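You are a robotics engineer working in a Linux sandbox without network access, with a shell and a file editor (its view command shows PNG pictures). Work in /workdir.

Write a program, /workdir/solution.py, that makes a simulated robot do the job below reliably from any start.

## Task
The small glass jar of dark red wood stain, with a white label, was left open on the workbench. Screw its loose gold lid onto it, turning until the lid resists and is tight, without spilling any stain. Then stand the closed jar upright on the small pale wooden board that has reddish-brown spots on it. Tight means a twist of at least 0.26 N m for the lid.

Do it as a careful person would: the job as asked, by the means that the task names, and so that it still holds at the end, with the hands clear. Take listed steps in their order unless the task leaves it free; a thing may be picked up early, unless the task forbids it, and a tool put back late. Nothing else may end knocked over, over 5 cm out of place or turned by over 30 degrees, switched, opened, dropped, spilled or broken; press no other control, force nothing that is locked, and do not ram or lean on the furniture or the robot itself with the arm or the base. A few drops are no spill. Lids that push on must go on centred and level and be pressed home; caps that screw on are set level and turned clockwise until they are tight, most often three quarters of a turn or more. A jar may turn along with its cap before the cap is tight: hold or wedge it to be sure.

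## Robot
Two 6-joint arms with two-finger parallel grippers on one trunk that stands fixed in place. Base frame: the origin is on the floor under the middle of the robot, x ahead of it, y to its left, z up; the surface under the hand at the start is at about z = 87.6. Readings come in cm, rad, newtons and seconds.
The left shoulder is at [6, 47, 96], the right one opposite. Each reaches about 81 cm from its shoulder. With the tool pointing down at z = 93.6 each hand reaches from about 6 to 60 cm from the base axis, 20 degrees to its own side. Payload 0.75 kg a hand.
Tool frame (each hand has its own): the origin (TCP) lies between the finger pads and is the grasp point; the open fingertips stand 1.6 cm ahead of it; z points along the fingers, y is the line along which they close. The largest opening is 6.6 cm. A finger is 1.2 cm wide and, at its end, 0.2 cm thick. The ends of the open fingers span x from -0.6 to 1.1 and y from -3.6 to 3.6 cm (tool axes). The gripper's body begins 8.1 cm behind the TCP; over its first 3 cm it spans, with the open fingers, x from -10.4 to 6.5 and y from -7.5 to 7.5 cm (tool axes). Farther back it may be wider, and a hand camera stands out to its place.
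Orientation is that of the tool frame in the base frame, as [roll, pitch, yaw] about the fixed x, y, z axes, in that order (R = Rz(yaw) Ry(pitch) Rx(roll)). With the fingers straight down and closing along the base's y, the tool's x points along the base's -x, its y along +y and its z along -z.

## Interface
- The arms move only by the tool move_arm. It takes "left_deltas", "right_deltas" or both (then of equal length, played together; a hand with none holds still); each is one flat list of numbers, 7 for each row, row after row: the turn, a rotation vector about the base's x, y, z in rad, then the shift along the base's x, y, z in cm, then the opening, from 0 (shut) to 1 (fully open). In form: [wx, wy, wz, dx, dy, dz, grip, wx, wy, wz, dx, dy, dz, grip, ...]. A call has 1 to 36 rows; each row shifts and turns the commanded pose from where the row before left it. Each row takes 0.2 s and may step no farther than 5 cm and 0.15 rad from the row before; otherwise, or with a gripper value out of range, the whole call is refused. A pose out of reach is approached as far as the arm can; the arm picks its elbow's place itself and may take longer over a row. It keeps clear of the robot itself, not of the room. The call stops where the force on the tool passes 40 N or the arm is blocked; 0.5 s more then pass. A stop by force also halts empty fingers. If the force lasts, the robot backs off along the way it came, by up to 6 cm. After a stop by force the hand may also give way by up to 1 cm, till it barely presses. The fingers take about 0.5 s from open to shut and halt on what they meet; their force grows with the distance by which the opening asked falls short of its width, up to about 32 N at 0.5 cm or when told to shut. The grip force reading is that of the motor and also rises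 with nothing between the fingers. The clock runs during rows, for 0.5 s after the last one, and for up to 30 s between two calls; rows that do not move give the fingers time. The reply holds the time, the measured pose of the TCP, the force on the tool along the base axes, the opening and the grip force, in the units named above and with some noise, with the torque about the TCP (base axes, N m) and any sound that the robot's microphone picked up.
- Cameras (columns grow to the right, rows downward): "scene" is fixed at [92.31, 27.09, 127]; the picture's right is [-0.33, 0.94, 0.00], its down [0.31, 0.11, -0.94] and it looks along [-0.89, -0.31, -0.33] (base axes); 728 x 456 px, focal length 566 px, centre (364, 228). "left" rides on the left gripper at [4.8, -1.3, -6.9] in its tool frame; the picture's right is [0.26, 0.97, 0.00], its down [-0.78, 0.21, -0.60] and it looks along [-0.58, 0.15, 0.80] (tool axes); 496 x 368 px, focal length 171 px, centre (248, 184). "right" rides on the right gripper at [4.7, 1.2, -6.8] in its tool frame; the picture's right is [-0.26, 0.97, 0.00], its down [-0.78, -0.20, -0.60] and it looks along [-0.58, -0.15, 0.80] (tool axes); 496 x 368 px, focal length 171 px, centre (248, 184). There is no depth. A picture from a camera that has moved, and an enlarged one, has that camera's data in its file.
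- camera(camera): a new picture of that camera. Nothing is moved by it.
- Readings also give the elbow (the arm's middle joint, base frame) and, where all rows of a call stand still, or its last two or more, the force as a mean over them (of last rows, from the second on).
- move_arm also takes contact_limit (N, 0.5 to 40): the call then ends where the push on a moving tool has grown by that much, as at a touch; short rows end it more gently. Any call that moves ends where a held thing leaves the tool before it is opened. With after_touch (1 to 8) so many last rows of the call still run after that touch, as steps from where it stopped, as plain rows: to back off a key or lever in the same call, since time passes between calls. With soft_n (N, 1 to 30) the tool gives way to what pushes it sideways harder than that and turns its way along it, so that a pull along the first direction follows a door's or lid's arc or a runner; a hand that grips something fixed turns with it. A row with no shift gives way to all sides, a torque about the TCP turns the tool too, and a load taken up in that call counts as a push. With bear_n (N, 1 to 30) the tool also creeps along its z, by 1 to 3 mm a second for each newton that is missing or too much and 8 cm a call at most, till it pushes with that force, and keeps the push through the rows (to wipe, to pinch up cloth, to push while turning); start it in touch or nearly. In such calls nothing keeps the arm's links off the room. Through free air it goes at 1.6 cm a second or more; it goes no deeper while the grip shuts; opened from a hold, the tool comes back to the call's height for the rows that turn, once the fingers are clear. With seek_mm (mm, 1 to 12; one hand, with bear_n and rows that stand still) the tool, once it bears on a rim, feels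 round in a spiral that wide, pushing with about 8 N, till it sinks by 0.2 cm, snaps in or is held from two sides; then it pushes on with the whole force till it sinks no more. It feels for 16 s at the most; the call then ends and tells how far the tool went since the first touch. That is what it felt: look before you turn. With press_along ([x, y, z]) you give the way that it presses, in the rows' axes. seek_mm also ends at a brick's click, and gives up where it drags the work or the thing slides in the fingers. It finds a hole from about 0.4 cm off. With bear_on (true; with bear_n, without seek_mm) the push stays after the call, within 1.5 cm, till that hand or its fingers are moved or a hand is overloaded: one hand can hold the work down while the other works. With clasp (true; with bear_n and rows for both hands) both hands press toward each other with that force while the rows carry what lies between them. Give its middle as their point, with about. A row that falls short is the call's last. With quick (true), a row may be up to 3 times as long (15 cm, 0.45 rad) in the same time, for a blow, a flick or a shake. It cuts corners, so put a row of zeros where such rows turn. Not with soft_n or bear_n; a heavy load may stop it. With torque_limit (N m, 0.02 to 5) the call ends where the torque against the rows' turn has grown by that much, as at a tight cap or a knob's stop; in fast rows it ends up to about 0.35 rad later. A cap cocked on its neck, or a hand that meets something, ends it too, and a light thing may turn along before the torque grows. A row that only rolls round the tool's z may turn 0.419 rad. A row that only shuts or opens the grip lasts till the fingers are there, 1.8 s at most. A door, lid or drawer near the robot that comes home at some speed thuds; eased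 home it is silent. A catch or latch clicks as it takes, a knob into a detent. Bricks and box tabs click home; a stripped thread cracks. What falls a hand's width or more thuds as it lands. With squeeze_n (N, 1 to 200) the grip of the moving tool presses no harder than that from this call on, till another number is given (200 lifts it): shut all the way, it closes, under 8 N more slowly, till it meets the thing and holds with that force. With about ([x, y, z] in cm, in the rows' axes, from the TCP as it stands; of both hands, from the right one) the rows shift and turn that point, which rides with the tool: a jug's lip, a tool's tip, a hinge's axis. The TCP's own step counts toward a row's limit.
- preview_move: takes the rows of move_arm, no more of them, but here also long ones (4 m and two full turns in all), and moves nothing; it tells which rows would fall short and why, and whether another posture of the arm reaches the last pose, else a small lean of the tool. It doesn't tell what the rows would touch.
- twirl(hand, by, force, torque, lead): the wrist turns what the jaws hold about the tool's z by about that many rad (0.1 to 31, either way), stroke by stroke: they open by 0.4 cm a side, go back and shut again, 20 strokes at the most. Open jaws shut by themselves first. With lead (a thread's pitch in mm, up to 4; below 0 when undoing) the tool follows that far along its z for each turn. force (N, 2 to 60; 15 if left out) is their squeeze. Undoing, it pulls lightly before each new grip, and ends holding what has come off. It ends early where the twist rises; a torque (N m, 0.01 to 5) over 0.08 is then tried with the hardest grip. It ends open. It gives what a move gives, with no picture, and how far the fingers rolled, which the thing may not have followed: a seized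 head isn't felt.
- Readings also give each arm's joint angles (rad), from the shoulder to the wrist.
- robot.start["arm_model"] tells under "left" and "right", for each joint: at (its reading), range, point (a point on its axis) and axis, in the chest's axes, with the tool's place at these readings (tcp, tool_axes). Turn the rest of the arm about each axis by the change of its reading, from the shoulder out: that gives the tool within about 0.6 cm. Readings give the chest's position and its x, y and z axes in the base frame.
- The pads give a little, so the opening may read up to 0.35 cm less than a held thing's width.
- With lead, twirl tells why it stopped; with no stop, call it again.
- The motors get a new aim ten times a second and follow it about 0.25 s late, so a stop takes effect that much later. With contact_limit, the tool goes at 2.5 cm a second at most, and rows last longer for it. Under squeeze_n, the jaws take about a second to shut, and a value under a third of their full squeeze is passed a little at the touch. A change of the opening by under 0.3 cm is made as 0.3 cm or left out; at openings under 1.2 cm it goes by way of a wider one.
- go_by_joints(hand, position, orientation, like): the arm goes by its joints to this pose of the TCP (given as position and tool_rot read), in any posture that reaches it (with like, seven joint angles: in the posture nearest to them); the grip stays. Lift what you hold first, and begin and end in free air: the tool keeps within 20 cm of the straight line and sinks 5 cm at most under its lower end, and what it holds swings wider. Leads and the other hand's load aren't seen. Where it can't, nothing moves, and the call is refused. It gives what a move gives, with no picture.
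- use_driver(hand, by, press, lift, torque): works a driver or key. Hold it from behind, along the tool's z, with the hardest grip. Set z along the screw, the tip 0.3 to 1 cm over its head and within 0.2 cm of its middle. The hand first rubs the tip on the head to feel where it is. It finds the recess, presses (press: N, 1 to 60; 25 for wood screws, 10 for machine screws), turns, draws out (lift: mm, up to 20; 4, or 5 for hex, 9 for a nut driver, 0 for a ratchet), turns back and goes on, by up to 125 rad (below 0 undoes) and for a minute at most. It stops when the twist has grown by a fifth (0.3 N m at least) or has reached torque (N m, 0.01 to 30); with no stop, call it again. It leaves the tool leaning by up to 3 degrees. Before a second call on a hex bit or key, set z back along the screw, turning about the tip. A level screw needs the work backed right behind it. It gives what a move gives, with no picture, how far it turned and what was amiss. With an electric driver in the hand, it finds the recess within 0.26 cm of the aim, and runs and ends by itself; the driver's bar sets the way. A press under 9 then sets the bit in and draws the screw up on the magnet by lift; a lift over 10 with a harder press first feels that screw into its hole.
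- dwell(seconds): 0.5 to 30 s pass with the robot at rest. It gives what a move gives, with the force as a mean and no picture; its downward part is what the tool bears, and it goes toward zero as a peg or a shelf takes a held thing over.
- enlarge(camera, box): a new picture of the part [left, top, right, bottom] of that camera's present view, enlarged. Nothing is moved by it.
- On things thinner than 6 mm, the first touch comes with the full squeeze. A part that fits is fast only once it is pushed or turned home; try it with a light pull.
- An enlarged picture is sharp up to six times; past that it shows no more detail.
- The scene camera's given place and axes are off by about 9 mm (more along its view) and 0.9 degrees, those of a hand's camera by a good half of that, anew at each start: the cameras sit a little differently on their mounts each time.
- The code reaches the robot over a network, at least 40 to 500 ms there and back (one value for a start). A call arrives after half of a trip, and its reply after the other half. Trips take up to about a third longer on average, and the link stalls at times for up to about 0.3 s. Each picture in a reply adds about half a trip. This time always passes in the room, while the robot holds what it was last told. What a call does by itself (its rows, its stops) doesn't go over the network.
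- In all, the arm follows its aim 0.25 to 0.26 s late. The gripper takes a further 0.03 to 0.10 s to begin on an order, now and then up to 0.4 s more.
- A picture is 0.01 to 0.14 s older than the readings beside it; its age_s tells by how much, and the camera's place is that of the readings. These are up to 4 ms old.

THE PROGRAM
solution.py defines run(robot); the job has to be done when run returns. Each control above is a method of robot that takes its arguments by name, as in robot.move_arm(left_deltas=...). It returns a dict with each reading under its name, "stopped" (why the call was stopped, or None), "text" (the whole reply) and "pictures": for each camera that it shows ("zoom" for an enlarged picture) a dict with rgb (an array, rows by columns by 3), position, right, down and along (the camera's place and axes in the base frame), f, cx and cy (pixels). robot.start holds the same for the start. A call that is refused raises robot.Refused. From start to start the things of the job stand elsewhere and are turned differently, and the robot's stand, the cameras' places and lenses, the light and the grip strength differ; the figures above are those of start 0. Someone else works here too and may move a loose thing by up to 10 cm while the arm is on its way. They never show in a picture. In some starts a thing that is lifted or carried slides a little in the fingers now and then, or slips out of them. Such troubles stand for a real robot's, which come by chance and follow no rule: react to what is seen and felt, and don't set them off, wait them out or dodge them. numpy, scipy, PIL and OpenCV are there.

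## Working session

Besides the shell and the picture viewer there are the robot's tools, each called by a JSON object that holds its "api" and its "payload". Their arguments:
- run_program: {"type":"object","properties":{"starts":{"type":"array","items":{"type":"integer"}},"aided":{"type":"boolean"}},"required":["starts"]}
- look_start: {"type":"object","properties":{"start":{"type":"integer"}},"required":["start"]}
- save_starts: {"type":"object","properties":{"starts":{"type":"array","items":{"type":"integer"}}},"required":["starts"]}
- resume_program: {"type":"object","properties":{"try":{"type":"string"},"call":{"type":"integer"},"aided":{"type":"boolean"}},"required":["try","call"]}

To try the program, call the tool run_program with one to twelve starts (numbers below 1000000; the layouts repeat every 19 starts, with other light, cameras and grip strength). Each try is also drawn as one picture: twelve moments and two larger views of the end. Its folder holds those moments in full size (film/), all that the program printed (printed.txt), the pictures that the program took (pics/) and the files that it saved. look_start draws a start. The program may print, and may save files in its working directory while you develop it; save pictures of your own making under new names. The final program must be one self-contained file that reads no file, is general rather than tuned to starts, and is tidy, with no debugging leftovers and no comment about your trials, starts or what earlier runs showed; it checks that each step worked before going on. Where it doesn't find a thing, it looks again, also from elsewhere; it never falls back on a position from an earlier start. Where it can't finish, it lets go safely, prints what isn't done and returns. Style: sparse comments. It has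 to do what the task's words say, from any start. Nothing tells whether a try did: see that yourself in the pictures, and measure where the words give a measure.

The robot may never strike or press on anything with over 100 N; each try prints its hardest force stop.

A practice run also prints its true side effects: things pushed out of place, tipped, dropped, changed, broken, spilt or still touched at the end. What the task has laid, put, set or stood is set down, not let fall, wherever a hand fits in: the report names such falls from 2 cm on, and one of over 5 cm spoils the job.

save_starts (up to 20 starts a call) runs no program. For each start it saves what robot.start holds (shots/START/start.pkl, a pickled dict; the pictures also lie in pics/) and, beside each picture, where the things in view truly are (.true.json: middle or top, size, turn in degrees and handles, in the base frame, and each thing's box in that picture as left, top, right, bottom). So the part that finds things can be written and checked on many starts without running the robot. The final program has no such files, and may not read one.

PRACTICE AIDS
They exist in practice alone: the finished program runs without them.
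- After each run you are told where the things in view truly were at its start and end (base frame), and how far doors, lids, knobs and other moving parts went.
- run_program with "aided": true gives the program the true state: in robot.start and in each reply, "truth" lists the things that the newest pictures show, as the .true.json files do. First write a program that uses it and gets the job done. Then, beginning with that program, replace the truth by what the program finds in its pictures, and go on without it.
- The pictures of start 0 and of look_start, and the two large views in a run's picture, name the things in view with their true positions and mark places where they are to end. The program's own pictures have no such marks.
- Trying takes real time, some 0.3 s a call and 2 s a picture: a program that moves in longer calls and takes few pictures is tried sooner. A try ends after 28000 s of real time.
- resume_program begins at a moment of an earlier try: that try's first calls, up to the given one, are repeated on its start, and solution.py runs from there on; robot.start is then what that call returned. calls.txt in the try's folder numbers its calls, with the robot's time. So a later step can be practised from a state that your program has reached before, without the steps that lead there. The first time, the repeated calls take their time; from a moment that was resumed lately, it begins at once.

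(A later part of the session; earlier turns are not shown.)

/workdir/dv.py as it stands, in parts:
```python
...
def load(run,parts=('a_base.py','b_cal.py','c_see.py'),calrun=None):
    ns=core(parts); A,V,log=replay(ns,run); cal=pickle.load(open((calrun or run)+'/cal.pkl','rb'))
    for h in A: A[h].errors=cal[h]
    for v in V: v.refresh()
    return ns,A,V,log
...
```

```bash
cd /workdir && cat src/d_job.py
```

```text
RIGHT_LOOKS = [(30, -4, 16, 0, 90), (38, -14, 16, 15, 90), (36, -10, 15, -50, 90), (30, -12, 17, 50, 90),
               (32, -14, 23, -10, 90)]  # x, y, height, yaw, dip
LEFT_LOOKS = [(32, 24, 22, 0, 90), (41, 17, 16, 20, 90), (34, 6, 18, -50, 90), (33, 7, 18, -25, 60),
              (32, 10, 16, -15, 38)]
RIGHT_REST = (28, -24, 24, 0, 90)
JAR_IN_HAND = np.array([0.3, 0.0, 0.8])  # tool axes
HAND_CAMERA = np.array([5.5, -1.3, -9.3])  # tool axes; the lowest part of the left hand when it grips the jar
GRIP_HEIGHT, NECK_HEIGHT = 5.2, 7.3
CARRY_DIP, HOLD_DIP = 27, 14  # the flatter hand leaves room above the jar for the other
SEATED, CLOSED = 9.45, 9.15  # heights of the lid's top over the jar's foot
STROKE = 90
TIGHT = 0.47  # N m as read, which includes the wrist's own friction


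class Again(Trouble):
    """A step that went wrong in a way that a new try can mend."""


def pose_of(x, y, height, yaw, dip):
    return attitude(yaw, dip), at((x, y), height)


def bearing(way):
    return np.degrees(np.arctan2(way[..., 1], way[..., 0]))


def distance(a, b):
    return np.linalg.norm(a - b, axis=-1)


class Job:
    def __init__(self, robot):
        readings = dict(robot.start)
        self.left, self.right = Arm(robot, readings, "left"), Arm(robot, readings, "right")
        self.jar = self.lid = self.board = self.bench = None
        self.floor = 0.0  # the height of what the jar stands on
        self.dip = CARRY_DIP
        self.lid_on = self.closed = self.placed = False

    def survey(self):
        """Calibrate the arms and find the things."""
        views = []
        for shift in (0, 3):
            self.left.move(*pose_of(*LEFT_LOOKS[0]))
            for arm, looks in ((self.right, RIGHT_LOOKS), (self.left, LEFT_LOOKS)):
                for x, y, height, yaw, dip in looks:
                    arm.move(*pose_of(x + shift, y - shift, height, yaw + 4 * shift, dip))
                    views.append(arm.look())
                if arm is self.right:
                    arm.move(*pose_of(*RIGHT_REST))
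            if calibrate(views, [self.left, self.right]):
                break
        else:
            raise Trouble("the cameras could not be calibrated")
        save_cal(self)  # DEV
        self.jar, self.lid, self.board = spot_jar(views), spot_lid(views), spot_board(views)
        wood = Mosaic(views, 0, lambda plan: plan.wood)
        wood.image, wood.seen = (wood.image > 0.4).astype(np.float32), np.ones_like(wood.seen)
        self.bench = wood.places[::4, ::4][wood.ring(3.5, 4.6)[::4, ::4] > 0.9]
        if self.board is None:
            self.board = next(self.sightings(self.left, spot_board, "board"))
        if self.lid is None:
            self.find_lid()
            self.right.move(*pose_of(*RIGHT_REST))

    def sightings(self, arm, spot, name, last=None):
        """Places where a thing may be: the last one, then what is seen from here and from elsewhere."""
        if last is not None:
            yield last
        for look in [None, *(LEFT_LOOKS if arm is self.left else RIGHT_LOOKS)]:
            if look:
                R, p = arm.pose()
                arm.move(R, at(p, max(p[2] - BENCH, 16)))
                x, y, height, yaw, dip = look
                arm.move(*pose_of(x, y, max(height, 22), yaw, dip))
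            found = spot([arm.look()], last)
            if found is not None:
                yield found
        raise Trouble(f"the {name} was not found")

    def side_yaw(self, xy):
        return bearing(xy - self.left.shoulder[:2]) + 30

    def side_pose(self, xy, height, dip=None, back=0.0):
        """The left hand's pose for a grip at this height on a jar at xy, or some way back from it."""
        yaw = self.side_yaw(xy)
        R = attitude(yaw, dip or self.dip)
        return R, at(xy, height) - R @ JAR_IN_HAND - back * heading(yaw)

    def measure_jar(self, arm, reach=1.0, free=2, least=0.5):
        """The middle of the jar's top as the hand's camera sees it, or None."""
        shape, edge, height = (LID_TOP, lid_edge, CLOSED) if self.lid_on else (RIM, rim_edge, JAR_H)
        guess = at(self.jar, self.floor + height)
        top, share = fit_outline([arm.look_at(guess, 3.2 + reach)], shape, edge, guess, free, reach)
        note("measure_jar", arm.side, top, share, truth("stain jar"))
        return top if share > least else None

    def find_jar(self):
        def spot(views, last):
            return spot_lid(views, last, self.floor + CLOSED) if self.lid_on else spot_jar(views, last)

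        for self.jar in self.sightings(self.left, spot, "upright jar", self.jar):
            pose = self.side_pose(self.jar, self.floor + 16, 50, back=2)
            if self.left.joints_for(*pose) is not None:
                self.left.move(*pose)
                top = self.measure_jar(self.left)
                if top is not None:
                    self.jar = top[:2]
                    return

    def grip_jar(self):
        self.find_jar()
        self.dip = CARRY_DIP
        self.left.go(*self.side_pose(self.jar, self.floor + 13.5, back=3))
        top = self.measure_jar(self.left, 0.6, least=0.33)
        if top is None:
            raise Again("the jar has been moved")
        across = heading(self.side_yaw(self.jar) + 90)[:2]
        self.jar = self.jar + across * ((top[:2] - self.jar) @ across)
        self.left.go(*self.side_pose(self.jar, self.floor + 7.9), within=0.15, speed=1.4)
        self.clasp_jar()

    def clasp_jar(self):
        self.left.go(*self.side_pose(self.jar, self.floor + GRIP_HEIGHT), within=0.2, speed=1.0)
        self.left.set_grip(0, squeeze=40)
        note("clasp", self.left.read("finger_gap"), self.left.read("finger_force"), look_truth(self, "stain jar"))
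        if not self.left.holds(JAR_R):
            self.leave_jar()
            raise Again("the grip on the jar missed")

    def leave_jar(self):
        self.left.set_grip(1)
        R, p = self.left.pose()
        back = -heading(bearing(R[:, 2]))
        self.left.move(R, p + 2.7 * UP + 1.5 * back, speed=1.0)
        self.left.move(R, at(p, self.floor + 14) + 5 * back)

    def carry_jar(self, goal, floor):
        """Carry the jar just over the bench, higher only over the board or the lid."""
        path = np.linspace(self.jar, goal, 40)
        hand = np.array([(p + R @ HAND_CAMERA)[:2] for R, p in (self.side_pose(xy, 0) for xy in path)])
        near = (board_gap(path, self.board) < JAR_R + 2) | (self.dip == HOLD_DIP) & (board_gap(hand, self.board) < 3.5)
        if not self.lid_on:
            near |= distance(path, self.lid) < JAR_R + LID_R + 1.5
        rise = path[near.argmax()] if near.any() else goal
        legs = int(distance(rise, self.jar) / 7 + 0.9)
        stops = [(xy, self.floor + 1.3, self.floor) for xy in np.linspace(self.jar, rise, legs + 1)]
        if near.any():
            stops += [(rise, BOARD_H + 1.5, self.floor), (goal, BOARD_H + 1.5, floor)]
        for xy, height, self.floor in stops:
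            self.left.go(*self.side_pose(xy, height + GRIP_HEIGHT), within=0.3, speed=1.2)
            self.jar = self.jar_in_hand()
            note("carry", xy, height, self.left.read("finger_gap"), look_truth(self, "stain jar"))
            if not self.left.holds(JAR_R):
                self.floor = BOARD_H * (board_gap(self.jar, self.board) < 0)
                self.lower_jar()
                self.leave_jar()
                raise Again("the jar slipped in the hand")

    def jar_in_hand(self):
        R, p = self.left.pose()
        return (p + R @ JAR_IN_HAND)[:2]

    def lower_jar(self):
        """Lower the jar till it stands. One that has slid through the fingers hangs by its neck."""
        if self.left.read("finger_gap") > 4:
            height = GRIP_HEIGHT if self.left.holds(JAR_R) else NECK_HEIGHT
            self.left.move(*self.side_pose(self.jar, self.floor + height - 0.3), speed=0.5, free=False)
        self.jar = self.jar_in_hand()
        note("lowered", self.left.pose()[1] - self.side_pose(self.jar, self.floor + GRIP_HEIGHT)[1], look_truth(self, "stain jar"))

    def room_to_work(self, jar, lid, slack=0.0):
        """Whether a jar and a lid at these places leave both hands room, with the jar in the right one's reach."""
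        yaw = np.radians(self.side_yaw(jar))
        hand = jar - 10.3 * np.stack([np.cos(yaw), np.sin(yaw)], -1)
        return ((distance(jar, self.right.shoulder[:2]) < 50 + slack)
                & (board_gap(jar, self.board) > 5.5 - slack) & (board_gap(hand, self.board) > 4.5 - slack)
                & (distance(jar, lid) > 9.5 - slack) & (distance(hand, lid) > 15 - slack))

    def nearest_place(self, allowed, xy):
        if not allowed.any():
            raise Trouble("there is no free place on the bench within reach")
        return self.bench[allowed][distance(self.bench[allowed], xy).argmin()]

    def hold_jar(self):
        """End with the left hand holding the jar down on the bench, where the right hand can work on it."""
        if self.left.holds(JAR_R):
            if self.lid_on or self.room_to_work(self.jar, self.lid, 1.5):
                return
            self.right.move(*pose_of(*RIGHT_REST))
            self.leave_jar()
        self.grip_jar()
        if self.floor or not self.room_to_work(self.jar, self.lid, 0.5):
            self.carry_jar(self.nearest_place(self.room_to_work(self.bench, self.lid), self.jar), 0.0)
            self.lower_jar()
        self.left.set_grip(1)
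        self.dip = HOLD_DIP
        self.clasp_jar()
        self.lower_jar()

    def measure_lid(self, reach=1.0):
        guess = at(self.lid, LID_H)
        top, share = fit_outline([self.right.look_at(guess, 3.2 + reach)], LID_TOP, lid_edge, guess, 2, reach)
        note("measure_lid", top, share, truth("lid"))
        if share > 0.5:
            self.lid = top[:2]
        return share > 0.5

    def lid_attitude(self):
        """Fingers straight down and across the line from the jar, or leaning for a lid that lies too far off."""
        yaw = 0 if self.jar is None else float(np.clip(bearing(self.lid - self.jar), -90, 50))
        outward = bearing(self.lid - self.right.shoulder[:2])
        for R in (attitude(yaw), attitude(outward, 70), attitude(outward, 55)):
            if self.right.joints_for(R, at(self.lid, 13) + heading(outward)) is not None:
                return R

    def find_lid(self):
        for self.lid in self.sightings(self.right, spot_lid, "lid", self.lid):
            R = self.lid_attitude()
            if R is not None:
                self.right.move(R, at(self.lid, 13))
                if self.measure_lid():
                    return R

    def pick_lid(self):
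        right, R = self.right, self.find_lid()
        if not self.room_to_work(self.jar, self.lid, 1.5):
            raise Again("the lid lies too near to the jar")
        right.go(R, at(self.lid, 4.2), speed=2.0)
        if not self.measure_lid(0.6):
            right.move(R, at(self.lid, 13))
            raise Again("the lid has been moved")
        grasp = at(self.lid, 0.25 - TIP * R[2, 2] + 1.1 * abs(R[2, 0]))
        right.move(R, grasp + 1.15 * UP, speed=0.8)
        right.go(R, grasp, within=0.12, speed=0.8)
        right.set_grip(0, squeeze=40)
        note("picked", right.read("finger_gap"), right.read("finger_force"))
        if R[2, 2] > -0.99:
            self.fetch_lid(R, grasp)
        right.move(R, at(self.lid, 13))
        self.check_lid_held()

    def fetch_lid(self, R, grasp):
        """Bring a far lid to where it can be gripped from straight above."""
        in_reach = distance(self.bench, self.right.shoulder[:2]) < 50
        place = self.nearest_place(in_reach & self.room_to_work(self.jar, self.bench), self.lid)
        self.right.move(R, grasp + 3 * UP, speed=1.4)
        self.check_lid_held()
        self.lid = place
        self.put_lid_back(R, grasp[2] - BENCH)
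        raise Again("the lid lay too far off")

    def put_lid_back(self, R, height=TIP + 0.25):
        right = self.right
        right.move(R, at(self.lid, right.pose()[1][2] - BENCH))
        right.go(R, at(self.lid, height + 1), speed=2.0)
        right.move(R, at(self.lid, height - 0.2), speed=0.5, free=False)
        right.set_grip(1)
        right.move(R, at(self.lid, 13))

    def check_lid_held(self):
        if not self.right.holds(LID_R):
            note("lid lost", self.right.read("finger_gap"), look_truth(self, "lid"))
            self.right.set_grip(1)
            R, p = self.right.pose()
            self.right.move(R, at(p, 14))
            raise Again("the lid is not in the hand")

    def lid_in_hand(self):
        """The middle of the lid's top in the tool's axes."""
        R, p = self.right.pose()
        top, share = fit_outline([self.right.look_at(p, 4.2)], LID_TOP, lid_edge, p + R @ [0, 0, 0.4], 3, 0.6)
        note("lid in hand", R.T @ (top - p), share, truth("lid"))
        return R.T @ (top - p)

    def set_lid(self):
        """Set the lid level on the neck."""
        right, yaw = self.right, self.side_yaw(self.jar)
        right.move(attitude(yaw), at(self.jar, 13.3) + 4.7 * heading(yaw))
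        self.check_lid_held()
        mouth = self.measure_jar(right, free=3)
        if mouth is None:
            raise Trouble("the mouth of the jar cannot be seen")
        self.jar = mouth[:2]
        R = attitude(yaw + STROKE / 2)
        right.go(R, at(mouth, JAR_H + 4.2), speed=2.0)
        self.check_lid_held()
        held = self.lid_in_hand()
        seat = at(mouth, SEATED) - R @ held
        for height in (2.6, 1.9, 1.35):
            right.move(R, seat + height * UP, speed=0.4)
            note("descent", right.pose()[1] - seat, np.degrees(right.pose()[0][:2, 2]))
        self.check_lid_held()
        right.move(R, seat - 0.3 * UP, speed=0.3, free=False)
        note("seated", right.pose()[1] - seat, np.degrees(right.pose()[0][:2, 2]), look_truth(self, "lid"), truth("stain jar"))
        if right.pose()[1][2] > seat[2] + 0.3:
            right.rows(right.rest(3), bear_n=6, seek_mm=4)
            note("sought", right.pose()[1] - seat, np.degrees(right.pose()[0][:2, 2]), look_truth(self, "lid"), truth("stain jar"))
        if right.pose()[1][2] > seat[2] + 0.3:
            right.move(R, at(mouth, 13.3), speed=1.4)
            self.put_lid_back(self.lid_attitude())
            raise Again("the lid does not go onto the neck")
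        self.lid_on = True

    def regrip_lid(self, height):
        right = self.right
        right.set_grip(0.92)
        pose = attitude(self.side_yaw(self.jar) + STROKE / 2), at(self.jar, height + 0.3)
        right.go(*pose, within=0.12)
        top, share = fit_outline([right.look_at(pose[1], 4.2)], LID_TOP, lid_edge, at(self.jar, height), 3, 0.5)
        note("regrip", top - at(self.jar, height), top[2] - BENCH, share, truth("lid"), truth("stain jar"))
        right.set_grip(0)
        R, p = right.pose()
        right.move(R, p - 0.15 * UP, speed=0.5, free=False)

    def twist(self, angle, speed, **options):
        """Turn the lid clockwise by the last joint alone. Gives the angle turned, in degrees, and the torque."""
        before = self.right.joints()[5]
        self.right.command(self.right.aim + [0, 0, 0, 0, 0, np.radians(angle)], speed, **options)
        return np.degrees(self.right.joints()[5] - before), float(self.right.read("ft_torque")[2])

    def screw(self):
        turned, resists = 0.0, False
        for stroke in range(10):
            if stroke:
                self.regrip_lid(max(SEATED - turned / 900, CLOSED))
            if resists:
                for step in range(14):
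                    angle, torque = self.twist(2, 1.0)
                    turned += angle
                    note("finish", turned, torque, self.left.read("ft_torque")[2], self.right.read("finger_gap"))
                    self.closed = torque > TIGHT
                    if self.closed:
                        break
                resists = torque > 0.2
            else:
                angle, torque = self.twist(STROKE, 1.6, torque_limit=0.2)
                turned += angle
                resists = bool(self.right.readings["stopped"])
                note("stroke", angle, torque, self.right.pose()[1], np.degrees(self.right.pose()[0][:2, 2]), look_truth(self, "lid"), truth("stain jar"))
            if self.closed:
                break
        self.right.set_grip(1)
        R, p = self.right.pose()
        self.right.move(R, p + 4 * UP, speed=1.4)
        if not self.closed:
            raise Trouble("the lid does not get tight")

    def close_jar(self):
        self.hold_jar()
        if not self.lid_on:
            self.pick_lid()
            self.set_lid()
        self.screw()

    def watch_board(self):
        """Look at the board again. Tells whether it has been moved."""
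        last = self.board
        self.board = spot_board([self.right.look_at(at(last[0], BOARD_H), 17)], last) or last
        return distance(self.board[0], last[0]) > 1

    def stand_on_board(self):
        post = np.array([35.0, -16.0])
        R, p = self.right.pose()
        self.right.move(R, at((p[:2] + post) / 2, 19))
        self.right.move(attitude(bearing(self.board[0] - post)), at(post, 21))
        if not self.left.holds(JAR_R):
            self.grip_jar()
        self.watch_board()
        for _ in range(3):
            self.carry_jar(self.board[0], BOARD_H)
            if not self.watch_board():
                break
        self.lower_jar()
        self.leave_jar()
        self.find_jar()
        note("final", self.jar - self.board[0], board_gap(self.jar, self.board))
        if board_gap(self.jar, self.board) > -2.3:
            raise Again("the jar stands too near the edge of the board")
        self.placed = True

    def let_go(self):
        """Put down what the hands hold and take them away."""
        if self.right.grip == 0 and not self.lid_on:
            self.right.move(self.right.pose()[0], at(self.right.pose()[1], 13.3))
            self.put_lid_back(self.lid_attitude())
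        elif self.right.grip < 1:
            self.right.set_grip(1)
        R, p = self.right.pose()
        self.right.move(R, at(p, max(p[2] - BENCH, 16)))
        self.right.move(*pose_of(*RIGHT_REST))
        if self.left.grip == 0:
            self.lower_jar()
            self.leave_jar()


def persist(step, tries=6):
    for _ in range(tries):
        try:
            return step()
        except Again as trouble:
            reason = trouble
            note("again", trouble)
    raise Trouble(reason)


def run(robot):
    job = Job(robot)
    try:
        job.survey()
        persist(job.close_jar)
        persist(job.stand_on_board)
    except (Trouble, robot.Refused) as trouble:
        print(f"Not done: {trouble}")
        job.let_go()
```

```bash
cd /workdir && cat src/dev_rec.py src/z_dev.py summ.py; cat src/e_press.py
```

```text
import pickle, time
np.set_printoptions(precision=2, suppress=True, linewidth=200)
class Rec:
    def __init__(s, robot, base=None):
        s._r = robot; s.start = robot.start; s.Refused = robot.Refused
        if base:
            s.start = {**pickle.load(open('/workdir/runs/%s/log.pkl' % base, 'rb'))[0][2], **{k: v for k, v in robot.start.items() if k != 'pictures'}}
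        s.log = [('start', {}, s.start)]
        s.T = {t['name']: t for t in s.start.get('truth', [])}
    def __getattr__(s, name):
        def f(**k):
            r = getattr(s._r, name)(**k)
            s.log.append((name, k, r))
            for t in r.get('truth', []): s.T[t['name']] = t
            return r
        return f
    def note(s, tag, x): s.log.append(('note', tag, x))
    def save(s): pickle.dump(s.log, open('log.pkl', 'wb'))
def resume(robot, base):
    global REC, OUT
    st = pickle.load(open('/workdir/runs/%s/log.pkl' % base, 'rb'))[0][2]; now = robot.start
    REC = robot = Rec(robot); OUT = open('out.txt', 'w'); robot.start = st; robot.log = [('start', {}, st), ('dwell', {}, {k: v for k, v in now.items() if k != 'pictures'})]
    cal = pickle.load(open('/workdir/runs/%s/cal.pkl' % base, 'rb')); pickle.dump(cal, open('cal.pkl', 'wb'))
    job = Job(robot); job.left.readings.update(now); job.left.readings.update(robot.dwell(seconds=0.5))
    for a in (job.left, job.right):
        a.errors = cal[a.side]; a.aim = a.joints() + SAG; a.grip = float(a.read('finger_gap') > 6.3)
    return job


_run = run
def note(*a):
    f = lambda x: '%.2f' % x if isinstance(x, (float, np.floating)) or (isinstance(x, np.ndarray) and x.ndim == 0) else str(x)
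    OUT.write('%d t%.0f ' % (len(REC.log) - 1, next(r['time'] for _, _, r in REC.log[::-1] if 'time' in r)) + ' '.join(map(f, a)) + '\n'); OUT.flush()
def truth(n):
    t = REC.T.get(n)
    return '' if t is None else '<%s %s tilt %s yaw %s>' % (n[-3:], t['centre'], t['tilt'], t['yaw'])
def look_truth(job, n):
    if not REC.T: return ''
    (job.right if n == 'lid' else job.left).look()
    return truth(n)
def save_cal(job):
    pickle.dump({'left': job.left.errors, 'right': job.right.errors}, open('cal.pkl', 'wb'))
def run(robot):
    global REC, OUT
    REC, OUT = Rec(robot), open('out.txt', 'w')
    try: _run(REC)
    finally: REC.save()
import sys,glob,re,os
for d in sorted(glob.glob('runs/%s_start*'%sys.argv[1]),key=lambda s:int(s.split('start')[1])):
    L=open(d+'/out.txt').read().splitlines() if os.path.exists(d+'/out.txt') else []
    W=[l.split(None,2) for l in L]
    g=lambda k:[(w[0],w[2][len(k):].strip()) for w in W if w[2].startswith(k)]
    num=lambda s:[float(x) for x in re.findall(r'-?\d+\.?\d*',s)]
    print(d[5:],'| seat',[num(s)[:3] for _,s in g('seated')],'sought',len(g('sought')),'| strokes',[round(num(s)[0]) for _,s in g('stroke')],'fin',len(g('finish')),[num(s)[:2] for _,s in g('finish')][-1:],'| final',[s for _,s in g('final')],open(d+'/printed.txt').read().strip())
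    for i,s in g('again')+g('lid lost')+[x for x in g('stopped') if 'torque' not in x[1]]: print('      ',i,s[:90])
    for k in('measure_jar','measure_lid','spot_'):
        for i,s in g(k):
            sc=float(re.findall(r' (-?\d\.\d\d|-inf)(?: <|\s*$)',s)[0])
            if sc<.5: print('      low',i,k,s[:100])
def run(robot):
    job = resume(robot, '013_start10'); right = job.right
    job.jar = np.array([31.87, -4.89]); job.dip = HOLD_DIP
    try:
        for press in (0.9,):
            R, p = right.pose(); right.move(R, p - press * UP, speed=0.5, free=False)
            note('PRESS', press, right.pose()[1] - p, right.read('force'), look_truth(job, 'lid'), truth('stain jar'))
            for k in range(13):
                a, t = job.twist(2, 1.0)
                note('  fin', a, t, right.read('force'), right.pose()[1] - p, np.degrees(right.pose()[0][:2, 2]), right.read('finger_gap'), right.read('finger_force'), look_truth(job, 'lid'), truth('stain jar'))
    finally: REC.save()
```

View /workdir/start0/pics/000_scene.png

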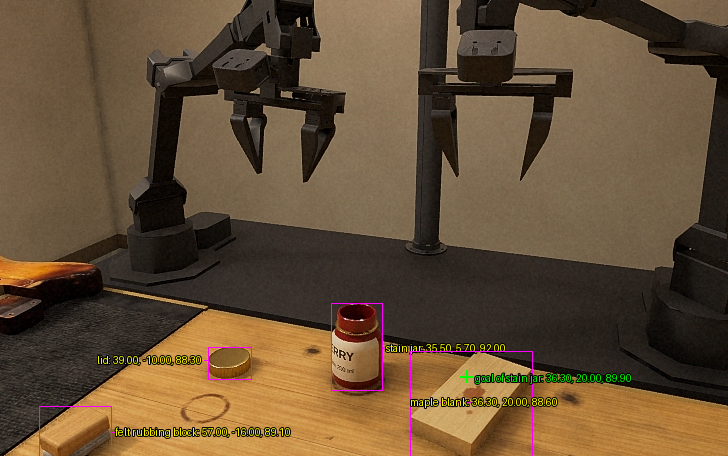

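```bash
cd /workdir && ls runs/013_start14 runs/013_start14/film | head -50; grep -v "   go" runs/013_start14/out.txt | cut -c1-220; cat t_room.py
```

```text
runs/013_start14:
cal.pkl
calls.txt
film
film.png
log.pkl
out.txt
pics
printed.txt
solution.py

runs/013_start14/film:
00_0s.png
01_20s.png
02_29s.png
03_75s.png
04_90s.png
05_109s.png
06_122s.png
07_146s.png
08_172s.png
09_208s.png
10_225s.png
11_248s.png
23 t29 spot_jar [49.  -2.4] 0.50
23 t29 spot_lid [ 39.4 -18.8] 0.71
23 t29 spot_board [36.2 20.2] 95 0.91
25 t62 measure_jar left [49.44 -2.53 96.4 ] 0.94 <jar [48.9, -3.7, 92.0] tilt 0 yaw -115.0>
29 t66 measure_jar left [49.68 -2.65 96.4 ] 0.53 <jar [48.9, -3.7, 92.0] tilt 0 yaw -115.0>
34 t73 clasp 5.93 32.80 <jar [48.9, -3.7, 92.0] tilt 0 yaw -115.0>
39 t78 carry [49.43 -2.56] 1.30 5.91 <jar [48.9, -3.7, 93.2] tilt 0 yaw -115.0>
41 t80 carry [43.42 -5.58] 1.30 4.43 <jar [44.0, -6.7, 92.0] tilt 1 yaw -123.0>
43 t83 lowered [-0.01  0.01  2.98] <jar [44.0, -6.7, 92.0] tilt 1 yaw -123.0>
46 t88 again the jar slipped in the hand
48 t90 measure_jar left [43.68 -5.24 96.4 ] 0.32 <jar [44.0, -6.7, 92.0] tilt 0 yaw -123.0>
50 t90 spot_jar [44.4 -5.6] 0.53
52 t92 measure_jar left [44.63 -5.62 96.4 ] 0.95 <jar [44.0, -6.7, 92.0] tilt 0 yaw -123.0>
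55 t95 measure_jar left [44.72 -5.67 96.4 ] 0.57 <jar [44.0, -6.7, 92.0] tilt 0 yaw -123.0>
60 t102 clasp 5.81 33.60 <jar [44.0, -6.7, 92.0] tilt 0 yaw -124.0>
64 t106 carry [44.63 -5.63] 1.30 5.81 <jar [44.0, -6.7, 92.9] tilt 1 yaw -124.0>
67 t109 carry [41.02 -7.11] 1.30 5.78 <jar [40.2, -8.1, 93.1] tilt 2 yaw -131.0>
70 t112 carry [37.4 -8.6] 1.30 5.76 <jar [36.7, -9.5, 93.2] tilt 2 yaw -134.0>
72 t115 lowered [-0.    0.01  0.67] <jar [36.5, -9.5, 92.6] tilt 3 yaw -134.0>
77 t122 clasp 5.78 33.20 <jar [36.7, -9.7, 92.0] tilt 0 yaw -134.0>
79 t123 lowered [-0.    0.    0.04] <jar [36.7, -9.7, 92.0] tilt 0 yaw -134.0>
81 t126 measure_lid [ 39.57 -18.84  89.1 ] 1.00 <lid [39.0, -20.0, 88.3] tilt 0 yaw -90.0>
83 t128 measure_lid [ 39.55 -18.79  89.1 ] 1.00 <lid [39.0, -20.0, 88.3] tilt 0 yaw -90.0>
86 t133 picked 4.96 32.90
89 t137 measure_jar right [37.21 -8.57 96.35] 0.93 <jar [36.7, -9.7, 92.0] tilt 0 yaw -134.0>
92 t141 lid in hand [-0.27 -0.04  0.24] 0.96 <lid [37.0, -9.6, 99.6] tilt 1 yaw 12.0>
93 t142 descent [0.13 0.16 2.88] [0.19 0.09]
94 t144 descent [-0.02  0.01  1.81] [0.16 0.2 ]
95 t146 descent [ 0.01 -0.08  1.46] [0.2 0.1]
97 t148 seated [0.05 0.05 0.05] [0.1  0.06] <lid [36.7, -9.7, 96.4] tilt 1 yaw 11.0> <jar [36.7, -9.7, 92.0] tilt 0 yaw -134.0>
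99 t153 stroke 89.69 0.08 [37.07 -8.4  97.16] [0.28 0.54] <lid [36.6, -9.8, 96.2] tilt 0 yaw -78.0> <jar [36.6, -9.8, 92.0] tilt 0 yaw -135.0>
104 t160 regrip [-0.04 -0.06 -0.06] 9.29 0.94 <lid [36.6, -9.8, 96.2] tilt 0 yaw -78.0> <jar [36.6, -9.8, 92.0] tilt 0 yaw -135.0>
108 t170 stroke 89.36 0.08 [37.2  -8.75 96.99] [-0.1   0.25] <lid [36.7, -9.8, 96.1] tilt 0 yaw -167.0> <jar [36.6, -9.8, 92.0] tilt 0 yaw -135.0>
112 t176 regrip [-0.01 -0.06 -0.05] 9.20 0.93 <lid [36.7, -9.8, 96.1] tilt 0 yaw -167.0> <jar [36.7, -9.8, 92.0] tilt 0 yaw -135.0>
115 t186 stopped right stopped in row 15 (right hand): the torque grew by the amount asked; the commanded pose is now the measured on
116 t186 stroke 75.11 -0.40 [37.12 -8.63 97.18] [0.24 0.18] <lid [36.6, -9.8, 96.0] tilt 1 yaw 118.0> <jar [36.6, -9.8, 92.0] tilt 0 yaw -135.0>
124 t196 regrip [-0.06 -0.08 -0.05] 9.12 0.93 <lid [36.6, -9.8, 96.0] tilt 0 yaw 118.0> <jar [36.6, -9.8, 92.0] tilt 0 yaw -135.0>
127 t200 finish 254.47 0.32 -0.12 4.90
128 t201 finish 255.98 0.32 -0.20 4.90
129 t202 finish 257.89 0.36 -0.19 4.90
130 t203 finish 259.99 0.46 -0.24 4.90
131 t204 finish 261.80 0.51 -0.37 4.90
137 t212 spot_board [33.8 17.2] 95 0.47
139 t219 carry [37.21 -8.57] 1.30 5.76 <jar [36.5, -9.8, 93.3] tilt 1 yaw -135.0>
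142 t223 carry [37.02 -3.16] 1.30 5.76 <jar [36.5, -4.1, 93.6] tilt 0 yaw -132.0>
144 t225 carry [36.83  2.25] 1.30 5.76 <jar [36.4, 1.2, 93.8] tilt 0 yaw -129.0>
146 t227 carry [36.64  7.66] 1.30 5.76 <jar [36.0, 6.6, 93.6] tilt 0 yaw -126.0>
148 t228 carry [36.64  7.66] 3.50 5.78 <jar [36.3, 6.5, 95.3] tilt 2 yaw -126.0>
151 t233 carry [36.2 20.2] 3.50 5.76 <jar [35.8, 19.2, 94.8] tilt 3 yaw -116.0>
153 t233 spot_board [33.8 17.2] 95 0.35
155 t240 lowered [-0.01  0.    0.62] <jar [35.8, 19.2, 94.0] tilt 1 yaw -116.0>
160 t247 measure_jar left [36.3  20.3  98.75] 0.96 <jar [35.9, 19.2, 94.0] tilt 0 yaw -116.0>
160 t247 final [0.1 0.1] -3.39
from dv import *
ns=core(['a_base.py','b_cal.py','c_see.py','d_job.py']); globals().update(ns)
st=pickle.load(open('runs/012_start4/log.pkl','rb'))[0][2]; job=Job(Fake(st)); r=job.right
for dip in(90,70,55):
  out=[]
  for h in(2,9,13,16,19,22):
    q=r.joints(); d=30
    while True:
        q=r.joints_for(attitude(45,dip),at(r.shoulder[:2]+d*heading(45)[:2],h),q)
        if q is None: break
        d+=.5
    out.append((h,d-.5))
  print(dip,out)
l=job.left
for dip,h in((14,5.2),(27,5.2),(27,13.5),(50,16)):
  for az in(-80,-50,-20):
    q=l.joints_for(*job.side_pose(l.shoulder[:2]+50*heading(az)[:2],16,50)); q=l.joints_for(*job.side_pose(l.shoulder[:2]+50*heading(az)[:2],h,dip),q); lim=[]
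    for sg in(-1,1):
      d=50; qq=q
      while qq is not None and 10<d<100:
        d+=sg; qq=l.joints_for(*job.side_pose(l.shoulder[:2]+d*heading(az)[:2],h,dip),qq)
      lim.append(d-sg)
    print('left',dip,h,az,lim,end=' | ')
  print()
rng=np.random.default_rng(0); G=np.stack(np.meshgrid(np.arange(15,67,.8),np.arange(-35,45,.8)),-1).reshape(-1,2)
for moved in(0,1):
  cnt=np.zeros(3); N=1500
  for _ in range(N):
    lid=np.array([rng.choice([34,34,39,44]),rng.choice([-10,-15,-20])],float)
    B=G[(G[:,0]>lid[0]-12.5+5)&(G[:,1]>lid[1]-10+5)&(G[:,0]<lid[0]+15)]
    while True:
        job.board=(np.array([rng.uniform(lid[0]-8,lid[0]+12),rng.uniform(lid[1]+20,32)]),rng.uniform(0,180))
        if job.board[0][0]-abs(8*np.cos(np.radians(job.board[1])))>lid[0]-15: break
    if moved:
        d=rng.uniform(4,10)*heading(rng.uniform(0,360))[:2]
        if rng.random()<.5: lid=lid+d
        else: job.board=(job.board[0]+d,job.board[1])
    cnt+=[job.room_to_work(B,lid,s).any() for s in(0,.7,1.3)]
  print('moved',moved,cnt/N)
```

```bash
cd /workdir && python3 - <<'E'
import json,glob
for s in range(19):
    T={}
    for f in glob.glob(f'shots/{s}/pics/*.true.json'):
        d=json.load(open(f))
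        items=d if isinstance(d,list) else d.get('things',d)
        for t in items: T[t['name']]=t
    print(s,{k:(v.get('centre'),v.get('yaw')) for k,v in T.items()})
E
cat dv.py; cat runs/013_start14/calls.txt | head -20
```

```text
0 {'stain jar': ([35.5, 5.7, 92.0], 47.0), 'maple blank': ([36.3, 20.0, 88.6], 74.0), 'lid': ([39.0, -10.0, 88.3], -90.0), 'felt rubbing block': ([57.0, -16.0, 89.1], -10.0), 'guitar neck': ([63.0, 24.3, 89.1], 90.0)}
1 {'stain jar': ([35.7, 0.3, 92.0], -31.0), 'maple blank': ([35.5, 17.0, 88.6], 74.0), 'lid': ([39.0, -15.0, 88.3], -90.0), 'felt rubbing block': ([57.0, -21.0, 89.1], -10.0), 'guitar neck': ([63.0, 19.3, 89.1], 90.0), 'sixth tuning key': ([57.7, 39.8, 88.6], None)}
2 {'stain jar': ([42.0, 3.4, 92.0], -127.0), 'maple blank': ([27.4, 6.0, 88.6], -89.0), 'lid': ([34.0, -15.0, 88.3], -90.0), 'felt rubbing block': ([52.0, -21.0, 89.1], -10.0), 'guitar neck': ([58.0, 19.3, 89.1], 90.0)}
3 {'stain jar': ([33.8, -3.8, 92.0], 124.0), 'maple blank': ([34.9, 23.5, 88.6], 152.0), 'lid': ([34.0, -15.0, 88.3], -90.0), 'felt rubbing block': ([52.0, -21.0, 89.1], -10.0), 'guitar neck': ([58.0, 19.3, 89.1], 90.0)}
4 {'stain jar': ([41.7, -1.0, 92.0], 141.0), 'maple blank': ([28.9, 10.9, 88.6], 168.0), 'lid': ([34.0, -15.0, 88.3], -90.0), 'felt rubbing block': ([52.0, -21.0, 89.1], -10.0), 'guitar neck': ([58.0, 19.3, 89.1], 90.0), 'truss rod wrench': ([61.3, -39.6, 88.5], 177.0), 'spliced lead': ([67.0, -18.9, 87.8], -10.0)}
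5 {'stain jar': ([44.1, -4.0, 92.0], 122.0), 'maple blank': ([36.9, 29.7, 88.6], 13.0), 'lid': ([34.0, -10.0, 88.3], -90.0), 'felt rubbing block': ([52.0, -16.0, 89.1], -10.0), 'guitar neck': ([58.0, 24.3, 89.1], 90.0)}
6 {'stain jar': ([34.1, -5.2, 92.0], 165.0), 'maple blank': ([45.4, 25.4, 88.6], 28.0), 'lid': ([34.0, -15.0, 88.3], -90.0), 'felt rubbing block': ([52.0, -21.0, 89.1], -10.0), 'guitar neck': ([58.0, 19.3, 89.1], 90.0), 'sixth tuning key': ([52.7, 39.8, 88.6], None)}
7 {'stain jar': ([39.9, -1.1, 92.0], -29.0), 'maple blank': ([42.3, 22.2, 88.6], -125.0), 'lid': ([34.0, -20.0, 88.3], -90.0), 'felt rubbing block': ([52.0, -26.0, 89.1], -10.0), 'guitar neck': ([58.0, 14.3, 89.1], 90.0)}
8 {'stain jar': ([41.6, -1.4, 92.0], 8.0), 'maple blank': ([43.1, 19.4, 88.6], 110.0), 'lid': ([34.0, -15.0, 88.3], -90.0), 'guitar neck': ([58.0, 19.3, 89.1], 90.0), 'felt rubbing block': ([52.0, -21.0, 89.1], -10.0)}
9 {'stain jar': ([47.3, 1.0, 92.0], -160.0), 'maple blank': ([38.3, 14.2, 88.6], -80.0), 'lid': ([44.0, -15.0, 88.3], -90.0), 'felt rubbing block': ([62.0, -21.0, 89.1], -10.0)}
10 {'stain jar': ([40.2, -5.4, 92.0], -33.0), 'maple blank': ([40.9, 12.1, 88.6], 160.0), 'lid': ([34.0, -15.0, 88.3], -90.0), 'felt rubbing block': ([52.0, -21.0, 89.1], -10.0), 'guitar neck': ([58.0, 19.3, 89.1], 90.0), 'truss rod wrench': ([61.3, -39.6, 88.5], 177.0), 'spliced lead': ([67.0, -18.9, 87.8], -10.0)}
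11 {'stain jar': ([25.4, -10.8, 92.0], -61.0), 'maple blank': ([43.2, 6.3, 88.6], 111.0), 'lid': ([34.0, -15.0, 88.3], -90.0), 'fourth tuning key': ([52.7, 47.0, 88.6], None), 'fifth tuning key': ([52.7, 43.4, 88.6], None), 'sixth tuning key': ([52.7, 39.8, 88.6], None), 'oiling tin': ([54.0, 60.0, 88.2], -90.0), 'felt rubbing block': ([52.0, -21.0, 89.1], -10.0), 'third tuning key': ([63.3, 47.0, 88.6], None), 'second tuning key': ([63.3, 43.4, 88.6], None), 'first tuning key': ([63.3, 39.8, 88.6], None), 'control plate': ([66.0, 35.0, 87.7], -86.0), 'pickup cover': ([71.0, 47.0, 88.5], -86.0), 'tremolo block': ([72.0, 37.0, 89.4], -86.0), 'fretting test block': ([68.0, 65.0, 88.8], -90.0), 'guitar neck': ([58.0, 19.3, 89.1], 90.0)}
12 {'stain jar': ([26.5, 1.4, 92.0], 155.0), 'maple blank': ([37.3, 26.4, 88.6], -10.0), 'lid': ([34.0, -15.0, 88.3], -90.0), 'guitar neck': ([58.0, 19.3, 89.1], 90.0), 'felt rubbing block': ([52.0, -21.0, 89.1], -10.0)}
13 {'stain jar': ([46.3, 2.3, 92.0], 7.0), 'maple blank': ([44.7, 31.5, 88.6], -32.0), 'lid': ([39.0, -10.0, 88.3], -90.0), 'felt rubbing block': ([57.0, -16.0, 89.1], -10.0), 'guitar neck': ([63.0, 24.3, 89.1], 90.0)}
14 {'stain jar': ([48.9, -3.7, 92.0], -115.0), 'maple blank': ([35.8, 19.1, 88.6], -174.0), 'lid': ([39.0, -20.0, 88.3], -90.0), 'felt rubbing block': ([57.0, -26.0, 89.1], -10.0), 'guitar neck': ([63.0, 14.3, 89.1], 90.0)}
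15 {'stain jar': ([33.1, -2.4, 92.0], -15.0), 'maple blank': ([48.5, 22.0, 88.6], -92.0), 'lid': ([39.0, -20.0, 88.3], -90.0), 'felt rubbing block': ([57.0, -26.0, 89.1], -10.0), 'guitar neck': ([63.0, 14.3, 89.1], 90.0)}
16 {'stain jar': ([40.1, -2.4, 92.0], 41.0), 'maple blank': ([42.7, 22.5, 88.6], 122.0), 'lid': ([34.0, -15.0, 88.3], -90.0), 'felt rubbing block': ([52.0, -21.0, 89.1], -10.0), 'guitar neck': ([58.0, 19.3, 89.1], 90.0)}
17 {'stain jar': ([34.8, -6.7, 92.0], 56.0), 'maple blank': ([32.2, 10.7, 88.6], 49.0), 'lid': ([39.0, -15.0, 88.3], -90.0), 'felt rubbing block': ([57.0, -21.0, 89.1], -10.0), 'guitar neck': ([63.0, 19.3, 89.1], 90.0)}
18 {'stain jar': ([43.2, 9.0, 92.0], 134.0), 'maple blank': ([35.5, 20.5, 88.6], 93.0), 'lid': ([34.0, -10.0, 88.3], -90.0), 'felt rubbing block': ([52.0, -16.0, 89.1], -10.0), 'guitar neck': ([58.0, 24.3, 89.1], 90.0)}
import pickle, sys, glob, numpy as np
def core(parts):
    ns={'note':lambda *a:None}
    for p in parts: exec(compile(open('/workdir/src/'+p).read(),p,'exec'),ns)
    return ns
class Fake:
    def __init__(s,start): s.start=start
np.set_printoptions(precision=2,suppress=True,linewidth=220)
def replay(ns,run,upto=None):
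    log=pickle.load(open(run+'/log.pkl','rb')); st=log[0][2]; rd=dict(st); f=Fake(st)
    A={h:ns['Arm'](f,rd,h) for h in('left','right')}; V=[]; T={t['name']:t for t in st.get('truth',[])}
    for i,(name,k,r) in enumerate(log):
        if name=='note': continue
        if 'left_position' in r: rd.update(r)
        for t in r.get('truth',[]): T[t['name']]=t
        if name in('camera','enlarge') and k['camera']!='scene':
            v=ns['View'](list(r['pictures'].values())[0],A[k['camera']]); v.T=dict(T); v.i=i; v.zoom=name=='enlarge'; v.name=k['camera']; V.append(v)
    return A,V,log
def draw_marks(mark,place,S=5,extra=None):
    import cv2
    v,p,f,n,clear=mark; px=v.project(p+place); c=(px.min(0)+px.max(0))/2; h=max((px.max(0)-px.min(0)).max()*.62,20); S=400/(2*h)
    M=np.array([[S,0,200-S*c[0]],[0,S,200-S*c[1]]]); im=np.clip(cv2.warpAffine(v.rgb,M,(400,400),flags=cv2.INTER_CUBIC),0,255).astype(np.uint8)
    for a,b,k in zip(px,f,clear):
        cv2.circle(im,tuple(np.round((a-c)*S+200).astype(int)),1,(0,255,255),-1)
        if k: cv2.circle(im,tuple(np.round((b-c)*S+200).astype(int)),1,(0,0,255),-1)
    return im
def load(run,parts=('a_base.py','b_cal.py','c_see.py'),calrun=None):
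    ns=core(parts); A,V,log=replay(ns,run); cal=pickle.load(open((calrun or run)+'/cal.pkl','rb'))
    for h in A: A[h].errors=cal[h]
    for v in V: v.refresh()
    return ns,A,V,log
def unroll(ns,v,c,r0=1.5,r1=3.1):
    a=np.radians(np.arange(0,360,.5)); r=np.arange(r0,r1,.01)
    P=c+np.stack([r[:,None]*np.cos(a),r[:,None]*np.sin(a),0*r[:,None]*a],-1)
    im=np.clip(ns['sample'](v.rgb,v.project(P))*1.4,0,255).astype(np.uint8); im[::20,::8]=(0,255,255); return im
1 2.1 s move_arm
2 4.3 s move_arm
3 4.5 s camera
4 6.7 s move_arm
5 6.9 s camera
6 9.7 s move_arm
7 9.8 s camera
8 13.6 s move_arm
9 13.8 s camera
10 16.3 s move_arm
11 16.5 s camera
12 18.5 s move_arm
13 19.5 s move_arm
14 19.7 s camera
15 21.9 s move_arm
16 22.0 s camera
17 24.8 s move_arm
18 24.9 s camera
19 27.1 s move_arm
20 27.3 s camera
```

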